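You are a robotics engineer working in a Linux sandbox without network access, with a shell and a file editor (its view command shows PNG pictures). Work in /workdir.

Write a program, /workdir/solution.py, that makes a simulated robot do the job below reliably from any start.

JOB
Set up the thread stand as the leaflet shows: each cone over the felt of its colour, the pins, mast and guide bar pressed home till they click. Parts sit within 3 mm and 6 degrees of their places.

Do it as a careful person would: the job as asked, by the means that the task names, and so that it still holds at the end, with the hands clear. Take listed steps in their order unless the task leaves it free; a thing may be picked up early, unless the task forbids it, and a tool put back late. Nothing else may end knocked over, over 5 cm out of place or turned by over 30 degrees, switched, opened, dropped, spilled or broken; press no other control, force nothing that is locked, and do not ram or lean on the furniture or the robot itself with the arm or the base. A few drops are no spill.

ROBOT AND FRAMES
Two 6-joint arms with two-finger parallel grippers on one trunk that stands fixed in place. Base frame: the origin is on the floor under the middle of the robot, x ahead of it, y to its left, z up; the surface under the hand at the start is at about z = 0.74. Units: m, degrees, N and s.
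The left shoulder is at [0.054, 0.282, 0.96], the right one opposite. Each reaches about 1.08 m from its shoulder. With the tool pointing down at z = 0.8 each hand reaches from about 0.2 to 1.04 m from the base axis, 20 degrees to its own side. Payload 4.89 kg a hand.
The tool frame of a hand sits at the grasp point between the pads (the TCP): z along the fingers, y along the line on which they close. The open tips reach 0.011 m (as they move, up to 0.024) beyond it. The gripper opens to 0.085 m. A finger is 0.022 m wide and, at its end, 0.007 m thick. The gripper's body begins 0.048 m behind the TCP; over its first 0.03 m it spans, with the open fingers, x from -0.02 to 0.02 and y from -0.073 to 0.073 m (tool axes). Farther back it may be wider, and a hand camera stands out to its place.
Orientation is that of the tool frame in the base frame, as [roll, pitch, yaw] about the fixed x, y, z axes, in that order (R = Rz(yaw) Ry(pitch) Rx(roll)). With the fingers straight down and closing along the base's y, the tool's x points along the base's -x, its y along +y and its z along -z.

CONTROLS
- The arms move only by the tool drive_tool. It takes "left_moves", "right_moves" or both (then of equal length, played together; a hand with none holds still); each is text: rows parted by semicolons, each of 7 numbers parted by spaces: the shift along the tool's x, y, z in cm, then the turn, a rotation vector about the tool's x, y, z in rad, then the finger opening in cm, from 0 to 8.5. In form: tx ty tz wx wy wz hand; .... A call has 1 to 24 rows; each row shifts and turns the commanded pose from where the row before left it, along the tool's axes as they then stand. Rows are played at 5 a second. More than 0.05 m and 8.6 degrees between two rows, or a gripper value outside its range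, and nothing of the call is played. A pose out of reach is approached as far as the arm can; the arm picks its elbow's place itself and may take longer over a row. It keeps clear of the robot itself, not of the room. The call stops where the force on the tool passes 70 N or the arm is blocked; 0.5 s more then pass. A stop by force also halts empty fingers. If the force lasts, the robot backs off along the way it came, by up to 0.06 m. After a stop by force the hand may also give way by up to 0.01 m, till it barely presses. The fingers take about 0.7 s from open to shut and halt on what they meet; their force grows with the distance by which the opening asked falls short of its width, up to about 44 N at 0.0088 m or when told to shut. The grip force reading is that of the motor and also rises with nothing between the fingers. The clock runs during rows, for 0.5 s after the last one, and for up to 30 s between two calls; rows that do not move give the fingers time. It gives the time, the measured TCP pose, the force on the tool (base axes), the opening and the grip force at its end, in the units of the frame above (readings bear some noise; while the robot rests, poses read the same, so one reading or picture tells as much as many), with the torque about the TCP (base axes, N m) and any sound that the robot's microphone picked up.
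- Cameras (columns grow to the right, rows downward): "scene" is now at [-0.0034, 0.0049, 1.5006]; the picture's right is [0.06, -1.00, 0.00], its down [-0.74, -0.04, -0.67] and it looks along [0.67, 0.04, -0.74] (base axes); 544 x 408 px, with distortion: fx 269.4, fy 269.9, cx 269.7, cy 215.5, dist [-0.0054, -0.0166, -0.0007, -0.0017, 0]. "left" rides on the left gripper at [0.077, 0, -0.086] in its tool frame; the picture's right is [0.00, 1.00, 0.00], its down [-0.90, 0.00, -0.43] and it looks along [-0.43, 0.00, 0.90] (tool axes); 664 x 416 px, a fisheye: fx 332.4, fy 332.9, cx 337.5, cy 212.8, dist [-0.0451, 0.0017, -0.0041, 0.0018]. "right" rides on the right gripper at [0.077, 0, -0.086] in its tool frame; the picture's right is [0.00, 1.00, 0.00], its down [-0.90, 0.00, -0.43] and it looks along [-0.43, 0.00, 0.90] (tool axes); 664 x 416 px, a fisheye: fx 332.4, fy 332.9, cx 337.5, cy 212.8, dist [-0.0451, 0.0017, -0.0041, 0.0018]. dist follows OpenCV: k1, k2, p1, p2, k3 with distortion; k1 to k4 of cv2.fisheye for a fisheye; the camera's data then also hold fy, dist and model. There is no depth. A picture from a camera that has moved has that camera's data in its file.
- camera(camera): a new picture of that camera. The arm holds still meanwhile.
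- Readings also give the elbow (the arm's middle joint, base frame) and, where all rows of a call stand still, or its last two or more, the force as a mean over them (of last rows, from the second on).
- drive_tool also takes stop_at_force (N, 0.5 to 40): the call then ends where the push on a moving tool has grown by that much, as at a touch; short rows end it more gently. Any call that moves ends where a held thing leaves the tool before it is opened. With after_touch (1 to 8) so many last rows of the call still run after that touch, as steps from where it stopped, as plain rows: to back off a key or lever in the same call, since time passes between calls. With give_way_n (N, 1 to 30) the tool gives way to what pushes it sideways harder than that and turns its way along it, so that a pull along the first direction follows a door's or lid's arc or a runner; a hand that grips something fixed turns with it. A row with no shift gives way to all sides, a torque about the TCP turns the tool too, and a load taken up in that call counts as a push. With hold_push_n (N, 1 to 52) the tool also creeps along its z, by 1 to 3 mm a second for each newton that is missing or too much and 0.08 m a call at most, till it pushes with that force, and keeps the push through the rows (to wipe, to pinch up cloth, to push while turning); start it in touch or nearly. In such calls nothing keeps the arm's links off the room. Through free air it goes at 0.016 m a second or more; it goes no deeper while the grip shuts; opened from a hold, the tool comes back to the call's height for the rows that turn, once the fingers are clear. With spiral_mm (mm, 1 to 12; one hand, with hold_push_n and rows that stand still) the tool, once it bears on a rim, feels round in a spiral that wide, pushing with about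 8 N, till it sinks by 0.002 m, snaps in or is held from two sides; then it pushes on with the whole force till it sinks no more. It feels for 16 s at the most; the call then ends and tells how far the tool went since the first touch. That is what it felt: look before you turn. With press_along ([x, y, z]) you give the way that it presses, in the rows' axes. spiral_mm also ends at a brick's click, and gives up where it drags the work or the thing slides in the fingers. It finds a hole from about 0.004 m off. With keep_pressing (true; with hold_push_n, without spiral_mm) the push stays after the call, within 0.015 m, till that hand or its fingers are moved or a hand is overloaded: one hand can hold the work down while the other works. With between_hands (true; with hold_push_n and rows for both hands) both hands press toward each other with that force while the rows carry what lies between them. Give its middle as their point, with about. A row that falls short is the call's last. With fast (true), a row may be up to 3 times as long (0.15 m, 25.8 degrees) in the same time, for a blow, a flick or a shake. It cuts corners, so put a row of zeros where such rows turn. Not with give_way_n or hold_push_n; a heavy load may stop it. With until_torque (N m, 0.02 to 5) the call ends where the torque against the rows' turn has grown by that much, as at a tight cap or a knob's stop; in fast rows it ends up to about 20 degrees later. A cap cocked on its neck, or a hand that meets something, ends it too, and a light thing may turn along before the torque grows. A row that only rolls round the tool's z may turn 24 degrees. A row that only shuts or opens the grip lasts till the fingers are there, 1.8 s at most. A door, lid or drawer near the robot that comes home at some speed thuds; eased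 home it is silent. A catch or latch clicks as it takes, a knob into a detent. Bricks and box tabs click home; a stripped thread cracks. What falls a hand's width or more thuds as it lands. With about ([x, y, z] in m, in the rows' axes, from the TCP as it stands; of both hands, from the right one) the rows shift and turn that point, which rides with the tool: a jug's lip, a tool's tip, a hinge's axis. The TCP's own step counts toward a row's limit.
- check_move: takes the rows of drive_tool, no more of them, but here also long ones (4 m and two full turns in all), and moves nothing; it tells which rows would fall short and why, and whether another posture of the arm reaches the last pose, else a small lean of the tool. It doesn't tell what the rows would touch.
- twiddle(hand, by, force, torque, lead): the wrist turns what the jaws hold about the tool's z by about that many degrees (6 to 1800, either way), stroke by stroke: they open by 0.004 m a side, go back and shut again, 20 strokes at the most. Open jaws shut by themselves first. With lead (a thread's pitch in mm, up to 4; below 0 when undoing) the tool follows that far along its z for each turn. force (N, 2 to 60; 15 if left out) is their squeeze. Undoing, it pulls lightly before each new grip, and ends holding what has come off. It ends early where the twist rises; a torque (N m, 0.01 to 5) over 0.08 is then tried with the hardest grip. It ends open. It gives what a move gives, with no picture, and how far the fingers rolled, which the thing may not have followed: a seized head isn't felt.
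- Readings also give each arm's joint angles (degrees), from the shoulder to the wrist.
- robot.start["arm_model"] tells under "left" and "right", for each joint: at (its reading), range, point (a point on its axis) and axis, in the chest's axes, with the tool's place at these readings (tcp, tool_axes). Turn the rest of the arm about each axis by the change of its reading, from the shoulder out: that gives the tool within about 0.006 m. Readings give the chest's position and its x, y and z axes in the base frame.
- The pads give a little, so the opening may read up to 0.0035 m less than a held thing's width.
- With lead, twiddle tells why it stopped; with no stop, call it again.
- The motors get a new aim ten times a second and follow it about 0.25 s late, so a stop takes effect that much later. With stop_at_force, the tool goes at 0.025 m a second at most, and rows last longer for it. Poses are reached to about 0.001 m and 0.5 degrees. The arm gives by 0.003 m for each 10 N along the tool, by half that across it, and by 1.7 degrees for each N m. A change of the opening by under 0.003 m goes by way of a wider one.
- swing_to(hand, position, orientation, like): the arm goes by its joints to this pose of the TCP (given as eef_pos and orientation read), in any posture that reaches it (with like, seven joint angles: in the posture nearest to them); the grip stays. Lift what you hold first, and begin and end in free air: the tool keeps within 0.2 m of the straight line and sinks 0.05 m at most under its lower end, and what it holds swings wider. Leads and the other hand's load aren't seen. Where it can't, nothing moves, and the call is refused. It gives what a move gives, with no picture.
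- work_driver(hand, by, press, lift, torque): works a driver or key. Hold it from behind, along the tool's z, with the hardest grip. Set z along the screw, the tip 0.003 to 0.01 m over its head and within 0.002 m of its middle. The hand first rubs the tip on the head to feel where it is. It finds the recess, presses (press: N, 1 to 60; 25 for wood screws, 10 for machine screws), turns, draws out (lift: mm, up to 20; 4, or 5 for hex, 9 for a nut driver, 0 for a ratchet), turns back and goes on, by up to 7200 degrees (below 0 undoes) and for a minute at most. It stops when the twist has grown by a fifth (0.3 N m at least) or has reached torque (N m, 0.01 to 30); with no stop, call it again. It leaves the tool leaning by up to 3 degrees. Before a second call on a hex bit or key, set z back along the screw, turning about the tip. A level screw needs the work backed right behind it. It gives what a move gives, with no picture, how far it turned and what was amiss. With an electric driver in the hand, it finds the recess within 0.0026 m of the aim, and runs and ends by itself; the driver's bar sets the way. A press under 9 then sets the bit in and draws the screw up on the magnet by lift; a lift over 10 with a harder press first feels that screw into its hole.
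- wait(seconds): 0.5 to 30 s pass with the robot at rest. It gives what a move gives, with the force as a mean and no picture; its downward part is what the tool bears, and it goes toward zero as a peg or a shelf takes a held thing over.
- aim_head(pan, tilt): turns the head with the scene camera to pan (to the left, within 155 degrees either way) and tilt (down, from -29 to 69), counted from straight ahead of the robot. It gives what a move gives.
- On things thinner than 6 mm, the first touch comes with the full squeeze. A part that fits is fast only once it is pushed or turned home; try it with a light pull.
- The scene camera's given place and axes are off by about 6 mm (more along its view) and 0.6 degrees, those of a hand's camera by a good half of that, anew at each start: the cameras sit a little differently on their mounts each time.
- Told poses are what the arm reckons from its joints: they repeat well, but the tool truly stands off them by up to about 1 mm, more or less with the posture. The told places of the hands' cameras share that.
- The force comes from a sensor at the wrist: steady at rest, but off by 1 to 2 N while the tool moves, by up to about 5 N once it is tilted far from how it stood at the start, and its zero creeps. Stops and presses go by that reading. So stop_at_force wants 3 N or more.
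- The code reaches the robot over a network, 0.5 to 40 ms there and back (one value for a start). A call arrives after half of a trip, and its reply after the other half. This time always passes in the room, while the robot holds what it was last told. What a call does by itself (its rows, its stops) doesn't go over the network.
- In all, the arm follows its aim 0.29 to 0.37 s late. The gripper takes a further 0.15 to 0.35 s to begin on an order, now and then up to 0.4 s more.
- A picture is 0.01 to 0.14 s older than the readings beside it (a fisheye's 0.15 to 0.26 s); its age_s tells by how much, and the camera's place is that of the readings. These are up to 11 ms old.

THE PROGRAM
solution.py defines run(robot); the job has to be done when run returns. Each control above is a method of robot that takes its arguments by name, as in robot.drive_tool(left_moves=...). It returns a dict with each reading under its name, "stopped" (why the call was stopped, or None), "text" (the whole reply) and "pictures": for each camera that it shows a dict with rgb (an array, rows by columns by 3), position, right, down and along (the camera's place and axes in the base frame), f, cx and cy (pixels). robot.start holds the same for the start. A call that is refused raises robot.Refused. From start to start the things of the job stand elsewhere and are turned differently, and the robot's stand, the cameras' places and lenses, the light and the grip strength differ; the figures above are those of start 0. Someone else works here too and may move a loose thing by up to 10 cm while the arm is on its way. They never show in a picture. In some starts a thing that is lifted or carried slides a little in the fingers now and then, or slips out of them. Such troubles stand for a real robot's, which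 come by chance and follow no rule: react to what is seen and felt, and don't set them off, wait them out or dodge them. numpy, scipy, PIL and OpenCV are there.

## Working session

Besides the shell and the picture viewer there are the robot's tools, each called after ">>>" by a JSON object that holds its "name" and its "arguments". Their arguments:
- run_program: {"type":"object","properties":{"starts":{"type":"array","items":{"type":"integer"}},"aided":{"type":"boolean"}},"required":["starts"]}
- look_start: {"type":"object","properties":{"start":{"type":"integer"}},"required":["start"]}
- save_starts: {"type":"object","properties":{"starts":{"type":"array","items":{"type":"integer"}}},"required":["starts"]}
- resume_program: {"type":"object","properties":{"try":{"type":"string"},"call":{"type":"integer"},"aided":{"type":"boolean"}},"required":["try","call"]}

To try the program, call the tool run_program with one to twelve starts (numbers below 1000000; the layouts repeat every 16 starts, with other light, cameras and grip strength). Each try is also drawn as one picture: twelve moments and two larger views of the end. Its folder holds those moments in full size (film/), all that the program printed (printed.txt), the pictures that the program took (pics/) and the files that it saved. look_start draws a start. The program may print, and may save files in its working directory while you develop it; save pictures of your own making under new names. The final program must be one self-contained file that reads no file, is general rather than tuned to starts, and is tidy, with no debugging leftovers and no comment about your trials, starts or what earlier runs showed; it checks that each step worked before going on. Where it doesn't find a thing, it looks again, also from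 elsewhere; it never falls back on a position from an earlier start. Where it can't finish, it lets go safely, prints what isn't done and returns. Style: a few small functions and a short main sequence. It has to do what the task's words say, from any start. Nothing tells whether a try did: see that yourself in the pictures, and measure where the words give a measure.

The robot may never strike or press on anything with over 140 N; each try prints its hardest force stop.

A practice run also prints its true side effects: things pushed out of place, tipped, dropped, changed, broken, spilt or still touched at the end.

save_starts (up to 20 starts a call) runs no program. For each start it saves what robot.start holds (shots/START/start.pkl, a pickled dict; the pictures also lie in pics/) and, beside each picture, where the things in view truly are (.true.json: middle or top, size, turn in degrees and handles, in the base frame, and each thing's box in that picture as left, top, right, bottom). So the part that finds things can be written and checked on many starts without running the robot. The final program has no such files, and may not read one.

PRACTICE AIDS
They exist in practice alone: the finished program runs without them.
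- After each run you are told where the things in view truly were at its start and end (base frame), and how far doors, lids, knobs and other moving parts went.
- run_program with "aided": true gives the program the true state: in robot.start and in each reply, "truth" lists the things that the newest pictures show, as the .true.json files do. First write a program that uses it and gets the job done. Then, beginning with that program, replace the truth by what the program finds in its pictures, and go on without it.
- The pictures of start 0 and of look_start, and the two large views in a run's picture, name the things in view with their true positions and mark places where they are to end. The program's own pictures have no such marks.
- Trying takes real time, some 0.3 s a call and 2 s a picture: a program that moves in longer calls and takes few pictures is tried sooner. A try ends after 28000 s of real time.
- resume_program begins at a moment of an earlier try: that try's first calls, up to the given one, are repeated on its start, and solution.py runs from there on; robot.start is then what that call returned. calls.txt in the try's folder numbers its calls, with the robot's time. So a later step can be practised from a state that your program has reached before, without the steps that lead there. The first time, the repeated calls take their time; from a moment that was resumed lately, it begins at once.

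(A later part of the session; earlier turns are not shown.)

View /tmp/a.png

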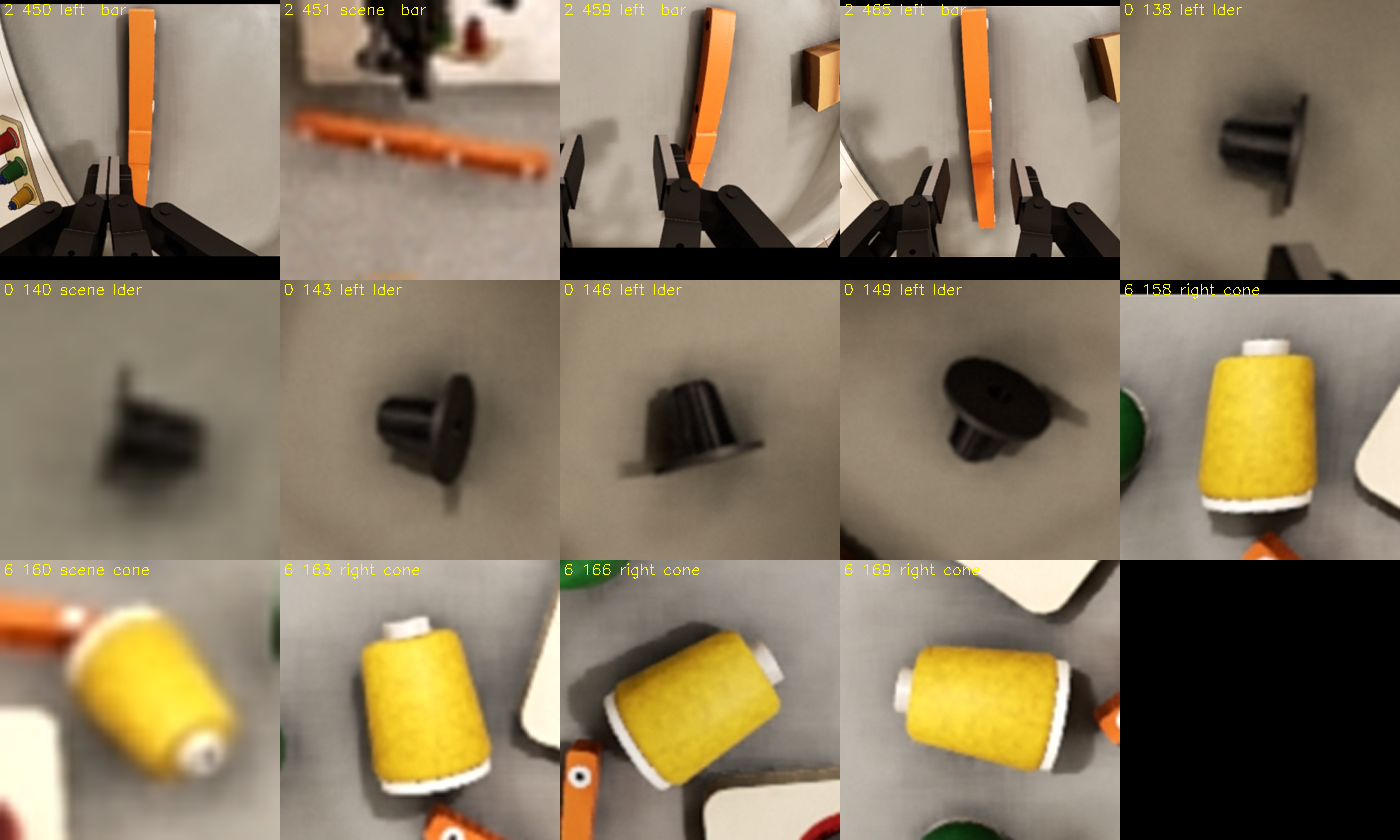

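```bash
cd /workdir && wc -l src/*.py dev/*.py && cat src/a_models.py src/b_vision.py
```

```text
  142 src/a_models.py
  230 src/b_vision.py
  191 src/c_arm.py
  223 src/d_world.py
  291 src/e_work.py
   62 src/z_debug.py
    5 dev/build.py
   24 dev/exp1.py
   37 dev/geo.py
   35 dev/lib0.py
   39 dev/load.py
   13 dev/m.py
   14 dev/mont.py
   10 dev/slides.py
   21 dev/t.py
 1337 total
"""Set up the thread stand in the leaflet's order: pins, holders, cones, caps, mast, guide bar.

Poses are 4 x 4 matrices in the base frame (metres). A thing's own frame lies in
the middle of its underside, z up.
"""
from dataclasses import dataclass

import cv2
import numpy as np
from scipy.optimize import least_squares
from scipy.spatial.transform import Rotation

TABLE = 0.74
UP = np.array([0.0, 0.0, 1.0])
inv = np.linalg.inv


class Trouble(Exception):
    """A step did not work out."""


class Dropped(Trouble):
    """The held part has left the fingers."""


# ---------------------------------------------------------------- geometry

def frame(position=(0, 0, 0), rotvec=(0, 0, 0)):
    pose = np.eye(4)
    pose[:3, :3] = cv2.Rodrigues(np.array(rotvec, float))[0]
    pose[:3, 3] = position
    return pose


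def turn(axis, degrees):
    return frame(rotvec=np.eye(3)["xyz".index(axis)] * np.radians(degrees))


def shifted(pose, by):
    return frame(by) @ pose


def raised(pose, by):
    return shifted(pose, UP * by)


def apply(pose, points):
    return np.asarray(points, float) @ pose[:3, :3].T + pose[:3, 3]


def rotvec_of(pose):
    return Rotation.from_matrix(pose[:3, :3]).as_rotvec()


def yaw_of(pose):
    return np.degrees(np.arctan2(pose[1, 0], pose[0, 0]))


def tilt_of(pose):
    return np.degrees(np.arccos(np.clip(pose[2, 2], -1, 1)))


def apart(one, other):
    return np.linalg.norm(one[:3, 3] - other[:3, 3])


def ramp(value, zero, one):
    return np.clip((value - zero) / (one - zero), 0, 1)


# ---------------------------------------------------------------- shapes
# A shape is a list of small convex pieces, each given by its corners (sizes in mm).

def drum(radius, bottom, top, top_radius=None, x=0, y=0):
    angles = np.linspace(0, 2 * np.pi, 32, endpoint=False)
    levels = np.linspace(bottom, top, 2 + int((top - bottom) // 25))
    radii = np.linspace(radius, top_radius or radius, len(levels))
    rims = [np.c_[x + r * np.cos(angles), y + r * np.sin(angles), np.full(32, z)] / 1000
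            for r, z in zip(radii, levels)]
    return [np.vstack(pair) for pair in zip(rims, rims[1:])]


def brick(length, width, bottom, top, x=0, y=0, tile=25):
    def spans(low, high):
        cuts = np.linspace(low, high, 2 + int((high - low) // tile)) / 1000
        return list(zip(cuts, cuts[1:]))
    return [np.array([(a, b, c) for a in xs for b in ys for c in zs])
            for xs in spans(x - length / 2, x + length / 2)
            for ys in spans(y - width / 2, y + width / 2) for zs in spans(bottom, top)]


FELTS = {"yellow": (-88, -14), "green": (0, -14), "red": (88, -14)}
SLOT = (0, 38)
BLOCK_HOLES = (-90, -35, 20)
BLOCK_SLOT = 85
LEAFLET_LEAN = 29

# How each thing looks from above: (colour, shape), later layers over earlier ones.
LOOKS = {
    "base": [(None, brick(270, 112, 0, 18))]
            + [(colour, drum(31, 18.5, 18.5, x=x, y=y)) for colour, (x, y) in FELTS.items()]
            + [("black", brick(14, 6.5, 18, 18, *SLOT))],
    "block": [("wood", brick(50, 240, 0, 24)),
              ("black", sum((drum(3.5, 24, 24, y=y) for y in BLOCK_HOLES), []))],
    "leaflet": [("white", brick(300, 420, 0, 0, x=150, tile=30))],
    "pin": [(None, drum(3, 0, 12)), ("steel", drum(11, 12, 14.5)), (None, drum(4, 14.5, 105))],
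    "holder": [("black", drum(24, 0, 3) + drum(13, 3, 31, 11) + drum(8, 31, 34))],
    "cap": [("blue", drum(16, 0, 3) + drum(8.8, 3, 14))],
    "mast": [(None, brick(14, 6, 0, 12)), ("black", brick(22, 14, 12, 16)),
             (None, brick(14, 6, 16, 146)), ("black", brick(19, 11, 146, 149)),
             (None, brick(14, 6, 149, 161))],
    "bar": [("orange", brick(200, 14, 0, 16) + brick(30, 18, 0, 16)),
            ("white", sum((drum(5.5, 16, 16, x=x) for x in (-88, -30, 30, 88)), []))],
    **{colour + " cone": [(None, drum(23, 0, 3)),
                          (colour, drum(25.7, 7.5, 58, 20.5) + drum(20.5, 58, 62, 17)),
                          ("white", drum(10, 62, 68)), ("black", drum(5, 68, 68))]
       for colour in FELTS},
}
CORNERS = {kind: np.unique(np.vstack([p for _, shape in layers for p in shape]).round(5), axis=0)
           for kind, layers in LOOKS.items()}


def placed(pose, layers):
    return [(colour, [apply(pose, piece) for piece in shape]) for colour, shape in layers]


def fingertip(opening):
    """How far the tips reach beyond the TCP."""
    return np.sqrt(0.05715 ** 2 - (opening / 2 - 0.005) ** 2) - 0.033


def hand_boxes(opening):
    """Fingers, knuckles, body and camera as (middle, half size) in the tool frame."""
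    tip, half = fingertip(opening), opening / 2
    boxes = [((0, 0, -0.063), (0.02, 0.064 + opening / 9, 0.015)),
             ((0, 0, -0.14), (0.04, 0.045, 0.065)), ((0.07, 0, -0.1), (0.03, 0.025, 0.022))]
    for side in (-1, 1):
        boxes += [((0, side * (half + 0.004), tip - 0.019), (0.011, 0.004, 0.019)),
                  ((0, side * (half + 0.009), tip - 0.033), (0.009, 0.008, 0.014)),
                  ((0, side * (half + 0.018), tip - 0.054), (0.018, 0.018, 0.016))]
    return np.array(boxes)


# ---------------------------------------------------------------- pictures

HUES = {"red": (0, 11), "orange": (24, 12), "wood": (29, 12), "yellow": (49, 13),
        "green": (125, 40), "blue": (226, 35)}


class View:
    """A picture, its camera's pose and the pixels that something known hides."""

    def __init__(self, picture, correction=np.eye(4)):
        self.lens = picture
        self.told = frame(picture["position"])
        axes = np.array([picture[name] for name in ("right", "down", "along")]).T
        self.told[:3, :3] = Rotation.from_matrix(axes).as_matrix()
        self.pose = self.told @ correction
        rgb = cv2.GaussianBlur(picture["rgb"].astype(np.float32), (0, 0), 0.6)
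        plain = (rgb.max(2) > 50) & (rgb.min(2) > 0.55 * rgb.max(2))
        self.rgb = rgb / np.median(rgb[plain], axis=0)
        self.hidden = np.zeros(rgb.shape[:2], np.uint8)
        self.maps = {}

    def project(self, points):
        q = (np.asarray(points, float) - self.pose[:3, 3]) @ self.pose[:3, :3]
        lens, k = self.lens, self.lens["dist"]
        if lens["model"] == "fisheye":
            radius = np.hypot(q[..., 0], q[..., 1]) + 1e-12
            angle = np.minimum(np.arctan2(radius, q[..., 2]), 1.6)
            scale = angle * np.polyval([*k[3::-1], 1], angle ** 2) / radius
            x, y = q[..., 0] * scale, q[..., 1] * scale
        else:
            a, b = q[..., 0] / q[..., 2], q[..., 1] / q[..., 2]
            r2 = np.minimum(a * a + b * b, 2.0)
            scale = np.polyval([k[4], k[1], k[0], 1], r2)
            x = a * scale + 2 * k[2] * a * b + k[3] * (r2 + 2 * a * a)
            y = b * scale + 2 * k[3] * a * b + k[2] * (r2 + 2 * b * b)
        return np.stack([lens["cx"] + lens["f"] * x, lens["cy"] + lens["fy"] * y], -1)

    def ground(self, pixel, height):
        """The point at that height which a pixel shows."""
        lens = self.lens
        matrix = np.array([[lens["f"], 0, lens["cx"]], [0, lens["fy"], lens["cy"]], [0, 0, 1]])
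        model = cv2.fisheye if lens["model"] == "fisheye" else cv2
        flat = model.undistortPoints(np.array([[pixel]], float), matrix, np.array(lens["dist"]))
        ray = self.pose[:3, :3] @ [*flat.ravel(), 1]
        return self.pose[:3, 3] + ray * (height - self.pose[2, 3]) / min(ray[2], -1e-3)

    def likeness(self, colour):
        """For each pixel, from 0 to 1, how much it is of that colour."""
        if colour not in self.maps:
            hue, saturation, value = cv2.split(cv2.cvtColor(self.rgb, cv2.COLOR_RGB2HSV))
            chroma = saturation * value
            if colour == "black":
                like = ramp(np.log(value + chroma + 0.02), 0.3, -1.5)
            elif colour == "white":
                like = ramp(value - chroma, 0.5, 1.5)
            elif colour == "steel":
                like = ramp(saturation, 0.55, 0.15)
            else:
                middle, width = HUES[colour]
                off = np.abs((hue - middle + 180) % 360 - 180)
                like = (ramp(off, width * 1.3, width * 0.7) * ramp(saturation, 0.15, 0.45)
                        * ramp(chroma, 0.04, 0.12))
            self.maps[colour] = like.astype(np.float32)
        return self.maps[colour]

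    def paint(self, layers):
        """A picture of the layers' numbers (from 1), and each piece's outline."""
        labels = np.zeros_like(self.hidden)
        outlines = []
        for number, (colour, shape) in enumerate(layers, 1):
            for piece, pixels in zip(shape, np.split(self.project(np.vstack(shape)),
                                                     np.cumsum([len(p) for p in shape[:-1]]))):
                order = cv2.convexHull(pixels.astype(np.float32), returnPoints=False).ravel()
                cv2.fillConvexPoly(labels, np.int32(pixels[order] * 16), number, shift=4)
                if colour and len(order) > 2:
                    outlines.append((number, piece[order], pixels[order]))
        return labels, outlines

    def hide(self, layers):
        self.hidden |= cv2.dilate(np.uint8(self.paint(layers)[0] > 0), np.ones((5, 5), np.uint8))

    def sample(self, image, pixels, outside=0, how=cv2.INTER_LINEAR):
        pixels = np.float32(pixels).reshape(len(pixels), -1, 2)
        return cv2.remap(image, pixels[..., 0], pixels[..., 1], how, borderValue=outside)


def contour(view, layers):
    """Points on the visible borders of the layers: number, place, pixel, outward normal."""
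    labels, outlines = view.paint(layers)
    rows = []
    for number, points, pixels in outlines:
        points, pixels = np.vstack([points, points[:1]]), np.vstack([pixels, pixels[:1]])
        sides = np.diff(pixels, axis=0)
        run = np.r_[0, np.cumsum(np.linalg.norm(sides, axis=1) + 1e-9)]
        at = np.arange(0.7, run[-1], 2.0)
        side = sides[np.searchsorted(run, at) - 1]
        normals = side[:, ::-1] * [1, -1] / np.linalg.norm(side, axis=1)[:, None]
        rows.append(np.c_[np.full(len(at), number),
                          np.array([np.interp(at, run, c) for c in points.T]).T, normals])
    rows = np.vstack(rows)
    numbers, points, normals = rows[:, 0].astype(int), rows[:, 1:4], rows[:, 4:]
    pixels = view.project(points)
    probes = pixels[:, None] + normals[:, None] * np.array([-1.5, 2.0])[:, None]
    inner, outer = view.sample(labels, probes, 0, cv2.INTER_NEAREST).T
    clear = ~view.sample(view.hidden, probes, 1, cv2.INTER_NEAREST).any(1)
    keep = (inner <= numbers) & (outer < numbers) & clear
    return numbers[keep], points[keep], pixels[keep], normals[keep]


def find_edges(view, layers, reach):
    """For each border point the nearest colour edge: point, its pixel, normal, weight."""
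    numbers, points, pixels, normals = contour(view, layers)
    if not len(points):
        return points, pixels, normals, np.zeros(0)
    steps = np.arange(-reach - 2, reach + 2.1, 0.5)
    probes = pixels[:, None] + normals[:, None] * steps[:, None]
    like = np.zeros(probes.shape[:2])
    for number in np.unique(numbers):
        rows = numbers == number
        like[rows] = view.sample(view.likeness(layers[number - 1][0]), probes[rows])
    rgb = view.sample(view.rgb, probes)
    change = np.linalg.norm(rgb[:, 6:-2] - rgb[:, 2:-6], axis=2)
    drop = np.maximum(like[:, :-8] - like[:, 8:], 0)
    steps = steps[4:-4]
    peaks = (change[:, 1:-1] >= change[:, :-2]) & (change[:, 1:-1] > change[:, 2:])
    merit = peaks * (drop * np.sqrt(change) * np.exp(-0.5 * (steps / reach) ** 2))[:, 1:-1]
    best, rows = merit.argmax(1) + 1, np.arange(len(points))
    before, top, after = (change[rows, best + i] for i in (-1, 0, 1))
    offset = steps[best] + np.clip(0.25 * (after - before) / (2 * top - before - after + 1e-9), -1, 1)
    return points, pixels + normals * offset[:, None], normals, ramp(merit.max(1), 0.015, 0.08)


def refine(view, layers, pose, freedom, reaches=(8, 5, 3, 3), pivot=None):
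    """Fit a pose to the picture's edges. Gives it with the share of its border that is found.

    freedom: how far the pose may be off along (mm) and about (degrees) the pivot's axes.
    """
    pivot = frame(pose[:3, 3]) if pivot is None else pivot
    scale = np.array(freedom) * np.repeat([0.001, np.pi / 180], 3)
    found = np.zeros(6)

    def move(amounts):
        return pivot @ frame(*(amounts * scale).reshape(2, 3)) @ inv(pivot)

    for reach in reaches:
        points, edges, normals, weights = find_edges(
            view, placed(move(found) @ pose, layers), reach)
        if weights.sum() < 8:
            return pose, 0.0
        points = apply(inv(move(found)), points)

        def misses(amounts):
            return ((view.project(apply(move(amounts), points)) - edges) * normals).sum(1)

        for _ in range(4):
            miss = misses(found)
            slopes = np.array([(misses(found + step) - miss) * 1e3 for step in np.eye(6) * 1e-3])
            trust = slopes * weights / (1 + (miss / (reach / 5)) ** 2) / 2
            found -= np.linalg.solve(trust @ slopes.T + np.eye(6), trust @ miss + found)
    return move(found) @ pose, np.mean(weights * (np.abs(misses(found)) < 1.3))


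def best_fit(view, layers, poses, *details):
    """Refine each of the poses, the likeliest first, till one fits well; gives the best."""
    best = None, -1.0
    for pose in poses:
        best = max(best, refine(view, layers, pose, *details), key=lambda fit: fit[1])
        if best[1] > 0.8:
            break
    return best


def match(view, layers, pose, anchor, leeway):
    """Slide the layers' picture about by some pixels; gives the best contrast and its pose."""
    labels = view.paint(placed(pose, layers))[0]
    x, y, width, height = cv2.boundingRect(labels)
    if not width:
        return 0.0, pose
    rim = int(np.clip(0.2 * min(width, height), 2, 6))
    labels = np.pad(labels[y:y + height, x:x + width], rim)
    size = (width + 2 * (rim + leeway), height + 2 * (rim + leeway))
    window = np.float32([[1, 0, rim + leeway - x], [0, 1, rim + leeway - y]])
    clear = cv2.warpAffine(np.float32(view.hidden == 0), window, size)
    scores = []
    for colour in dict.fromkeys(colour for colour, _ in layers if colour):
        inside = np.isin(labels, [n for n, layer in enumerate(layers, 1) if layer[0] == colour])
        if inside.sum() < 6:
            continue
        round_it = cv2.dilate(np.uint8(inside), np.ones((2 * rim + 1,) * 2, np.uint8)) > inside
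        like = cv2.warpAffine(view.likeness(colour), window, size) * clear
        seen, rest = ([cv2.matchTemplate(image, np.float32(mask), cv2.TM_CCORR) / mask.sum()
                       for image in (like, clear)] for mask in (inside, round_it))
        contrast = seen[0] / np.maximum(seen[1], 0.7) - rest[0] / np.maximum(rest[1], 0.3)
        scores.append((np.sqrt(inside.sum()), contrast))
    if not scores:
        return 0.0, pose
    score = sum(w * s for w, s in scores) / sum(w for w, _ in scores)
    _, best, _, at = cv2.minMaxLoc(score)
    point = apply(pose, anchor)
    moved = view.ground(view.project(point) + at - leeway, point[2])
    return best, shifted(pose, moved - point)


def search(view, layers, rests, allowed, colour=None):
    """Where the picture may show a thing in one of its resting poses: (score, pose), best first."""
    colour = colour or next(colour for colour, _ in layers if colour)
    corners = np.vstack([p for name, shape in layers if name == colour for p in shape])
    anchor = (corners.min(0) + corners.max(0)) / 2
    mask = np.uint8((view.likeness(colour) > 0.6) & (view.hidden == 0))
    count, _, boxes, middles = cv2.connectedComponentsWithStats(mask)
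    finds = []
    for box, middle in zip(boxes[1:], middles[1:]):
        spot = view.ground(middle, apply(rests[0], anchor)[2])
        if box[4] < 8 or not allowed(spot, 0.05):
            continue
        reach = np.linalg.norm(spot - view.pose[:3, 3]) / view.lens["f"]
        if box[4] * reach ** 2 < 0.1 * np.prod(np.sort(np.ptp(corners, axis=0))[1:]):
            continue
        tries = []
        for rest in rests:
            point = apply(rest, anchor)
            pose = shifted(rest, view.ground(middle, point[2]) - point)
            tries.append(match(view, layers, pose, anchor, int(max(box[2:4]) / 2) + 3))
        score, pose = max(tries, key=lambda find: find[0])
        score, pose = match(view, layers, pose, anchor, 3)
        if allowed(pose[:3, 3], 0):
            finds.append((score, pose))
    return sorted(finds, key=lambda find: -find[0])
```

```bash
cd /workdir && cat src/c_arm.py src/d_world.py
```

```text
# ---------------------------------------------------------------- arms

FINGERS_DOWN = turn("y", 180)
OVER_LOOSE_PARTS = TABLE + 0.08


def row(start, end, opening):
    step = inv(start) @ end
    return " ".join(f"{v:.5f}" for v in [*step[:3, 3] * 100, *rotvec_of(step), opening * 100])


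def between(start, end, step):
    """Evenly spaced poses after start, up to end."""
    twist = rotvec_of(inv(start) @ end)
    count = int(max(apart(start, end) / step, np.linalg.norm(twist) / 0.14)) + 1
    return [shifted(start @ frame(rotvec=twist * part), (end - start)[:3, 3] * part)
            for part in np.arange(1, count + 1) / count]


def box_distance(points, boxes):
    """The least distance of points from (middle, half size) boxes; below 0 inside."""
    over = np.abs(points[:, None] - boxes[:, 0]) - boxes[:, 1]
    distance = np.linalg.norm(np.maximum(over, 0), axis=2) + np.minimum(over.max(2), 0)
    return distance.min(initial=1.0)


class Arm:
    """One arm with its gripper, its camera and the part that it holds."""

    def __init__(self, robot, name):
        self.robot, self.name = robot, name
        self.side = 1 if name == "left" else -1
        self.axis = np.array([0.06, 0.42 * self.side, 0.96])
        self.rest = frame((0.36, 0.42 * self.side, 1.05)) @ FINGERS_DOWN
        self.correction = np.eye(4)
        self.opening = 0.085
        self.part = self.grip = None
        self.heard = ""
        self.note(robot.start)
        self.aim = self.pose

    def note(self, reply):
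        angles = Rotation.from_euler("xyz", reply[self.name + "_orientation"], degrees=True)
        self.pose = frame(reply[self.name + "_eef_pos"], angles.as_rotvec())
        self.gap = reply[self.name + "_finger_gap"]
        self.force = np.array(reply[self.name + "_force"])
        self.heard += str(reply.get("heard", ""))

    def bearing(self, point):
        """The direction (degrees) in which the arm points with its wrist at that point."""
        x, y = point[:2] - self.axis[:2]
        aside = np.arcsin(min(0.134 / np.hypot(x, y), 1))
        return np.degrees(np.arctan2(y, x) + self.side * aside)

    def posture(self, tool):
        """For a pose of the tool: the reach to spare, the wrist's roll, points in the links."""
        wrist = apply(tool, (0, 0, -0.242))
        out, across = turn("z", self.bearing(wrist))[:3, :2].T
        link = np.cross(tool[:3, 2], across)
        square = np.linalg.norm(link)
        link /= square
        root = wrist - 0.1 * link
        span = np.hypot((root - self.axis) @ out, root[2] - self.axis[2])
        roll = np.degrees(np.arctan2(link @ tool[:3, 1], -link @ tool[:3, 0]))
        spare = min(0.811 - span, span - 0.2, square - 0.4, (166 - abs(roll)) / 500,
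                    self.side * tool[1, 3] + 0.3)
        knuckle = root + self.side * 0.127 * across
        return spare, roll, np.array([apply(tool, (0, 0, -0.18)), wrist, root, knuckle])

    def clearance(self, tool, opening, cloud):
        """How far the hand, the wrist and a held part stay from the points and the table."""
        boxes = hand_boxes(opening)
        links = self.posture(tool)[2]
        lowest = apply(tool, boxes[:, 0])[:, 2] - boxes[:, 1] @ np.abs(tool[2, :3])
        near = cloud[(cloud[:, 2] > lowest.min() - 0.03)
                     & (np.linalg.norm(cloud - tool[:3, 3], axis=1) < 0.4)]
        gaps = [box_distance(apply(inv(tool), near), boxes), lowest[:3].min() - TABLE,
                np.linalg.norm(near[:, None] - links, axis=2).min(initial=1.0) - 0.065,
                links[:, 2].min() - 0.065 - TABLE]
        if self.part:
            corners = CORNERS[self.part.kind]
            box = np.array([[(corners.max(0) + corners.min(0)) / 2, np.ptp(corners, axis=0) / 2]])
            gaps.append(box_distance(apply(inv(tool @ self.grip), cloud), box))
        return min(gaps)

    def drive(self, poses, step=0.04, still=0, **options):
        """Go through the poses in straight lines; gives why the move stopped, or None."""
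        path = [self.aim]
        for pose in poses:
            path += between(path[-1], pose, step)
        path += path[-1:] * still
        rows = [row(a, b, self.opening) for a, b in zip(path, path[1:])]
        for first in range(0, len(rows), 24):
            moves = {self.name + "_moves": ";".join(rows[first:first + 24])}
            reply = self.robot.drive_tool(**moves, **options)
            self.note(reply)
            log_drive(self, reply, options)  #D
            if reply["stopped"]:
                break
        short = (path[-1] - self.pose)[:3, 3]
        arrived = not reply["stopped"] and np.linalg.norm(short) < 0.0015
        self.aim = shifted(self.pose, short * 0.7 * arrived)
        self.check_hold()
        return reply["stopped"]

    def check_hold(self):
        if self.part and self.gap < 0.003:
            raise Dropped(f"the {self.part.kind} slipped out of the fingers")

    def move(self, poses, step=0.04):
        """A move through free air, which nothing should stop."""
        stopped = self.drive(poses, step)
        if stopped:
            raise Trouble(stopped)

    def set_fingers(self, opening):
        self.opening = opening
        self.drive([], still=1)

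    def angles(self, tool):
        """The tool's lean (a level rotation vector) and its heading within the wrist's range."""
        axis = np.cross(-UP, tool[:3, 2])
        lean = axis * np.arccos(np.clip(-tool[2, 2], -1, 1)) / (np.linalg.norm(axis) + 1e-12)
        heading = yaw_of(frame(rotvec=-lean) @ tool @ FINGERS_DOWN)
        ahead = self.bearing(apply(tool, (0, 0, -0.242))) - self.posture(tool)[1]
        return np.array([*lean, ahead + (heading - ahead + 180) % 360 - 180])

    def route(self, goal, height, inward):
        """Poses up to a height, over (drawn in toward the shoulder) and down to the goal."""
        def above(pose):
            out = turn("z", self.bearing(pose[:3, 3]))[:3, 0]
            return shifted(pose, UP * max(height - pose[2, 3], 0) - out * inward)
        start, end = above(self.pose), above(goal)
        first, last = self.angles(start), self.angles(end)
        swing = np.linalg.norm((last - first) * [1, 1, 1, np.pi / 180])
        count = int(max(apart(start, end) / 0.04, swing / 0.13)) + 1
        over = []
        for part in np.arange(1, count + 1) / count:
            *lean, heading = first + (last - first) * part
            place = (start + (end - start) * part)[:3, 3]
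            over.append(frame(place, lean) @ turn("z", heading) @ FINGERS_DOWN)
        return between(self.pose, start, 0.03) + over + between(end, goal, 0.03)

    def overhang(self):
        """How far the fingers or the held part reach from the TCP along the fingers."""
        if not self.part:
            return 0.024
        return max(apply(self.grip, CORNERS[self.part.kind])[:, 2].max(), 0.024)

    def travel(self, goal, cloud):
        """Go to a pose by the shortest route that keeps well clear of everything."""
        def cost(route, limit):
            total = sum(apart(a, b) for a, b in zip([self.pose] + route, route))
            for pose in route:
                total += 200 * max(-self.posture(pose)[0], 0)
            for pose in route:
                if total > limit:
                    break
                gap = self.clearance(pose, max(self.opening, self.gap), cloud)
                total += 2000 * max(0.025 - gap, 0) ** 2
            return total

        best, least = None, np.inf
        lowest = max(self.pose[2, 3], goal[2, 3])
        if apart(self.pose, goal) > 0.04:
            lowest = max(lowest, OVER_LOOSE_PARTS + self.overhang())
        for inward in (0, 0.04, 0.1):
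            for height in np.arange(lowest, max(lowest + 0.01, 1.13), 0.025):
                route = self.route(goal, height, inward)
                total = cost(route, least)
                if total < least:
                    best, least = route, total
        log("travel", self.name, goal[:3, 3].round(3), f"cost {least:.2f} top {max(p[2, 3] for p in best):.3f}")  #D
        self.move(best, 0.045)
        if apart(self.pose, goal) > 0.01:
            raise Trouble(f"the {self.name} hand did not get to its place")

    def look(self):
        """A picture from the hand, with the gripper marked as hidden."""
        self.note(self.robot.wait(seconds=0.5))
        self.check_hold()
        reply = self.robot.camera(camera=self.name)
        view = View(reply["pictures"][self.name], self.correction)
        boxes = hand_boxes(self.gap)
        fingers = [piece + middle for middle, half in boxes[[0, 3, 4, 5, 6, 7, 8]]
                   for piece in brick(*half[:2] * 2000, -half[2] * 1000, half[2] * 1000)]
        view.hide(placed(self.pose, [(None, fingers)]))
        log_view(self, reply, view)  #D
        return view


# ---------------------------------------------------------------- the table and what is on it

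FLAT = (4, 4, 0.3, 0.05, 0.05, 4)
ROUND = (4, 4, 0.3, 0.05, 0.05, 0.05)
YAW_STEPS = {"base": range(0, 360, 6), "block": range(0, 360, 6), "bar": range(0, 180, 4)}
LOOSE = ["bar"] + [colour + " cone" for colour in FELTS] + ["cap"] * 3 + ["holder"] * 3


@dataclass(eq=False)
class Thing:
    """A thing; its place is given on its carrier (base or block), if it has one."""
    kind: str
    place: np.ndarray = None
    carrier: "Thing" = None

    @property
    def pose(self):
        return self.carrier.pose @ self.place if self.carrier else self.place

    @property
    def known(self):
        return self.place is not None and (not self.carrier or self.carrier.known)

    def layers(self):
        return placed(self.pose, LOOKS[self.kind])


def standing(kind):
    return [frame((0, 0, TABLE)) @ turn("z", yaw) for yaw in YAW_STEPS.get(kind, [0])]


class World:
    """The robot and what it knows of the things."""

    def __init__(self, robot):
        self.robot = robot
        self.arms = [Arm(robot, "left"), Arm(robot, "right")]
        self.head_correction = np.eye(4)
        self.leaflet, self.base, self.block = Thing("leaflet"), Thing("base"), Thing("block")
        self.parts = [Thing(kind) for kind in LOOSE]
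        self.parts += [Thing("pin", frame((0, y / 1000, 0.012)), self.block) for y in BLOCK_HOLES]
        self.parts += [Thing("mast", frame((0, BLOCK_SLOT / 1000, 0.012)), self.block)]

    def things(self, but=()):
        return [thing for thing in [self.leaflet, self.base, self.block] + self.parts
                if thing.known and thing not in but and thing.carrier not in but]

    def cloud(self, but=()):
        return np.vstack([apply(thing.pose, CORNERS[thing.kind]) for thing in self.things(but)])

    def carried(self, carrier):
        """The layers of the base or block with all that is on it, in its own frame."""
        layers = list(LOOKS[carrier.kind])
        for part in self.parts:
            if part.carrier is carrier:
                layers += placed(part.place, LOOKS[part.kind])
        return layers

    def go(self, arm, goal):
        """Move one hand, with the other one out of its way."""
        for other in self.arms:
            if other is not arm:
                self.park(other)
        arm.travel(goal, self.cloud())

    def park(self, arm):
        if apart(arm.pose, arm.rest) > 0.02:
            arm.travel(arm.rest, self.cloud())

    def overview(self):
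        reply = self.robot.camera(camera="scene")
        view = View(reply["pictures"]["scene"], self.head_correction)
        log_view(None, reply, view)  #D
        return view

    def spot(self, view, thing, near=None):
        """The best match for a thing in a picture, as (score, pose); other things are left out."""
        def allowed(point, margin):
            reach = min(np.linalg.norm(point[:2] - arm.axis[:2]) for arm in self.arms)
            if point[0] < 0.36 - margin or abs(point[1]) > 0.6 + margin or reach > 1.05 + margin:
                return False
            if near is not None and np.linalg.norm(point[:2] - near[:2, 3]) > 0.13 + margin:
                return False
            foot = view.project([*point[:2], TABLE])
            return margin > 0 or cv2.pointPolygonTest(sheet, tuple(foot), False) < 0

        corners = view.project(apply(self.leaflet.pose, CORNERS["leaflet"]))
        sheet = cv2.convexHull(np.float32(corners))
        hidden = view.hidden.copy()
        for other in self.things(but=[thing, self.leaflet]):
            view.hide([layer for layer in other.layers() if layer[0]])
        finds = search(view, self.carried(thing), standing(thing.kind), allowed,
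                       "green" if thing is self.base else None)
        view.hidden = hidden
        return finds[0] if finds else (0.0, None)


def find_leaflet(view):
    slope = turn("y", LEAFLET_LEAN - 90)
    finds = [match(view, LOOKS["leaflet"], frame((x, y, TABLE)) @ turn("z", yaw) @ slope, (0, 0, 0), 22)
             for x in (0.93, 1.05) for y in (-0.15, 0, 0.15) for yaw in range(-16, 17, 4)]
    pose = max(finds, key=lambda find: find[0])[1]
    return refine(view, LOOKS["leaflet"], pose, (20, 20, 0.1, 0.05, 0.05, 5))[0]


def survey(world, view):
    """Place all the things that a picture of the whole table shows."""
    loose = [world.base, world.block] + [part for part in world.parts if not part.carrier]
    for thing in loose:
        thing.place = None
    world.leaflet.place = find_leaflet(view)
    for thing in loose:
        score, pose = world.spot(view, thing)
        if score > 0.33:
            thing.place = pose
        log_thing("survey", thing, score)  #D


def over(world, arm, point, heading, lowest):
    """The lowest clear pose with the fingers down over a point, drawn in till it is in reach."""
    cloud = world.cloud()
    bearing = arm.bearing(point)
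    for inward in np.arange(0, 0.4, 0.02):
        for height in np.arange(lowest, 1.1, 0.02):
            tool = (frame((*point[:2], height)) @ turn("z", bearing) @ frame((-inward, 0, 0))
                    @ turn("z", heading) @ FINGERS_DOWN)
            if arm.posture(tool)[0] > 0 and arm.clearance(tool, arm.opening, cloud) > 0.03:
                return tool
    raise Trouble("there is no clear place to look from")


def measure_carrier(world, view, thing, anywhere=False):
    """Fit the base or the block in a hand's picture; gives its pose there, or None."""
    marks = LOOKS[thing.kind]
    marks = marks + [(None, shape) for _, shape in world.carried(thing)[len(marks):]]
    pose, share = refine(view, marks, thing.pose, (4, 4, 0.7, 0.05, 0.05, 3), (4, 3, 3))
    if share < 0.7 and anywhere:
        score, start = world.spot(view, thing)
        starts = [thing.pose] + [start] * int(score > 0.25)
        pose, share = best_fit(view, marks, starts, (8, 8, 2, 0.05, 0.05, 4), (14, 8, 4, 3, 3))
    if share >= 0.6:
        thing.place = shifted(pose, UP * (TABLE - pose[2, 3]))
    log_thing("carrier", thing, share, pose)  #D
    return pose if share >= 0.6 else None


def inspect_carrier(world, arm, thing):
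    """Measure the base or the block from high enough to see all of it."""
    for _ in range(3):
        point = thing.pose[:3, 3]
        crosswise = yaw_of(thing.pose) + 90 * (thing is world.base) - arm.bearing(point)
        world.go(arm, over(world, arm, point, (crosswise + 90) % 180 - 90, 0.98))
        if measure_carrier(world, arm.look(), thing, anywhere=True) is None:
            break
        if np.linalg.norm(thing.pose[:3, 3] - point) < 0.03:
            return
    raise Trouble(f"the {thing.kind} is not where it was")


def calibrate(world, arm):
    """Find how the hand's camera sits on its mount, from the base seen at several wrist turns."""
    sights = []
    for heading, lowest in ((0, 0.97), (-80, 0.87), (0, 0.87), (80, 0.87)):
        world.go(arm, over(world, arm, world.base.pose[:3, 3], heading, lowest))
        view = arm.look()
        if measure_carrier(world, view, world.base, anywhere=True) is None:
            raise Trouble("the base is not where it was")
        pose = refine(view, LOOKS["base"], world.base.pose, (4, 4, 4, 1, 1, 2), (4, 3, 3))[0]
        points, *edges = find_edges(view, placed(pose, LOOKS["base"]), 3)
        sights.append((view, apply(inv(pose), points), *edges))

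    def unpack(amounts):
        mount = frame(amounts[:3] * 0.003, amounts[3:6] * 0.006)
        x, y, yaw = amounts[6:] * 0.05
        return mount, world.base.pose @ frame((x, y, 0), (0, 0, yaw))

    def misses(amounts):
        mount, base = unpack(amounts)
        rows = [amounts]
        for view, points, edges, normals, weights in sights:
            view.pose = view.told @ mount
            rows.append(((view.project(apply(base, points)) - edges) * normals).sum(1) * weights)
        return np.concatenate(rows)

    fit = least_squares(misses, np.zeros(9), loss="soft_l1", f_scale=0.5)
    log("calibration", arm.name, (fit.x[:3] * 3).round(2), np.degrees(fit.x[3:6] * 0.006).round(2), np.percentile(np.abs(fit.fun), [50, 80, 95]).round(2))  #D
    if np.percentile(np.abs(fit.fun), 80) > 1.0:
        raise Trouble("the base moved between the pictures")
    arm.correction, world.base.place = unpack(fit.x)
    log_thing("calibrated", world.base, 1)  #D


def correct_head(world, view):
    """Set the head camera's pose right by the base, whose place the hands have measured."""
    layers = LOOKS["base"]
    score, pose = match(view, layers, world.base.pose, (0, 0, 0), 12)
    seen = refine(view, layers, pose, (5, 5, 0.1, 0.05, 0.05, 1), (3, 2, 2))[0]
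    rays = [p[:3, 3] - view.pose[:3, 3] for p in (seen, world.base.pose)]
    twist = np.cross(*[ray / np.linalg.norm(ray) for ray in rays])
    log("head", round(score, 2), np.degrees(twist).round(2))  #D
    if score > 0.4 and np.linalg.norm(twist) < 0.04:
        world.head_correction = world.head_correction @ frame(rotvec=twist @ view.pose[:3, :3])
        view.pose = view.told @ world.head_correction


def prepare(world):
    """Clear the view, find the things and calibrate the three cameras."""
    world.robot.aim_head(pan=0, tilt=46)
    for arm in world.arms:
        if apart(arm.pose, arm.rest) > 0.02:
            arm.move([raised(arm.pose, max(1.05 - arm.pose[2, 3], 0)), arm.rest])
    survey(world, world.overview())
    if not world.base.known:
        raise Trouble("the base is not to be seen")
    for arm in reversed(world.arms):
        calibrate(world, arm)
    world.park(world.arms[0])
    view = world.overview()
    correct_head(world, view)
    survey(world, view)
    inspect_carrier(world, world.arms[0], world.block)
```

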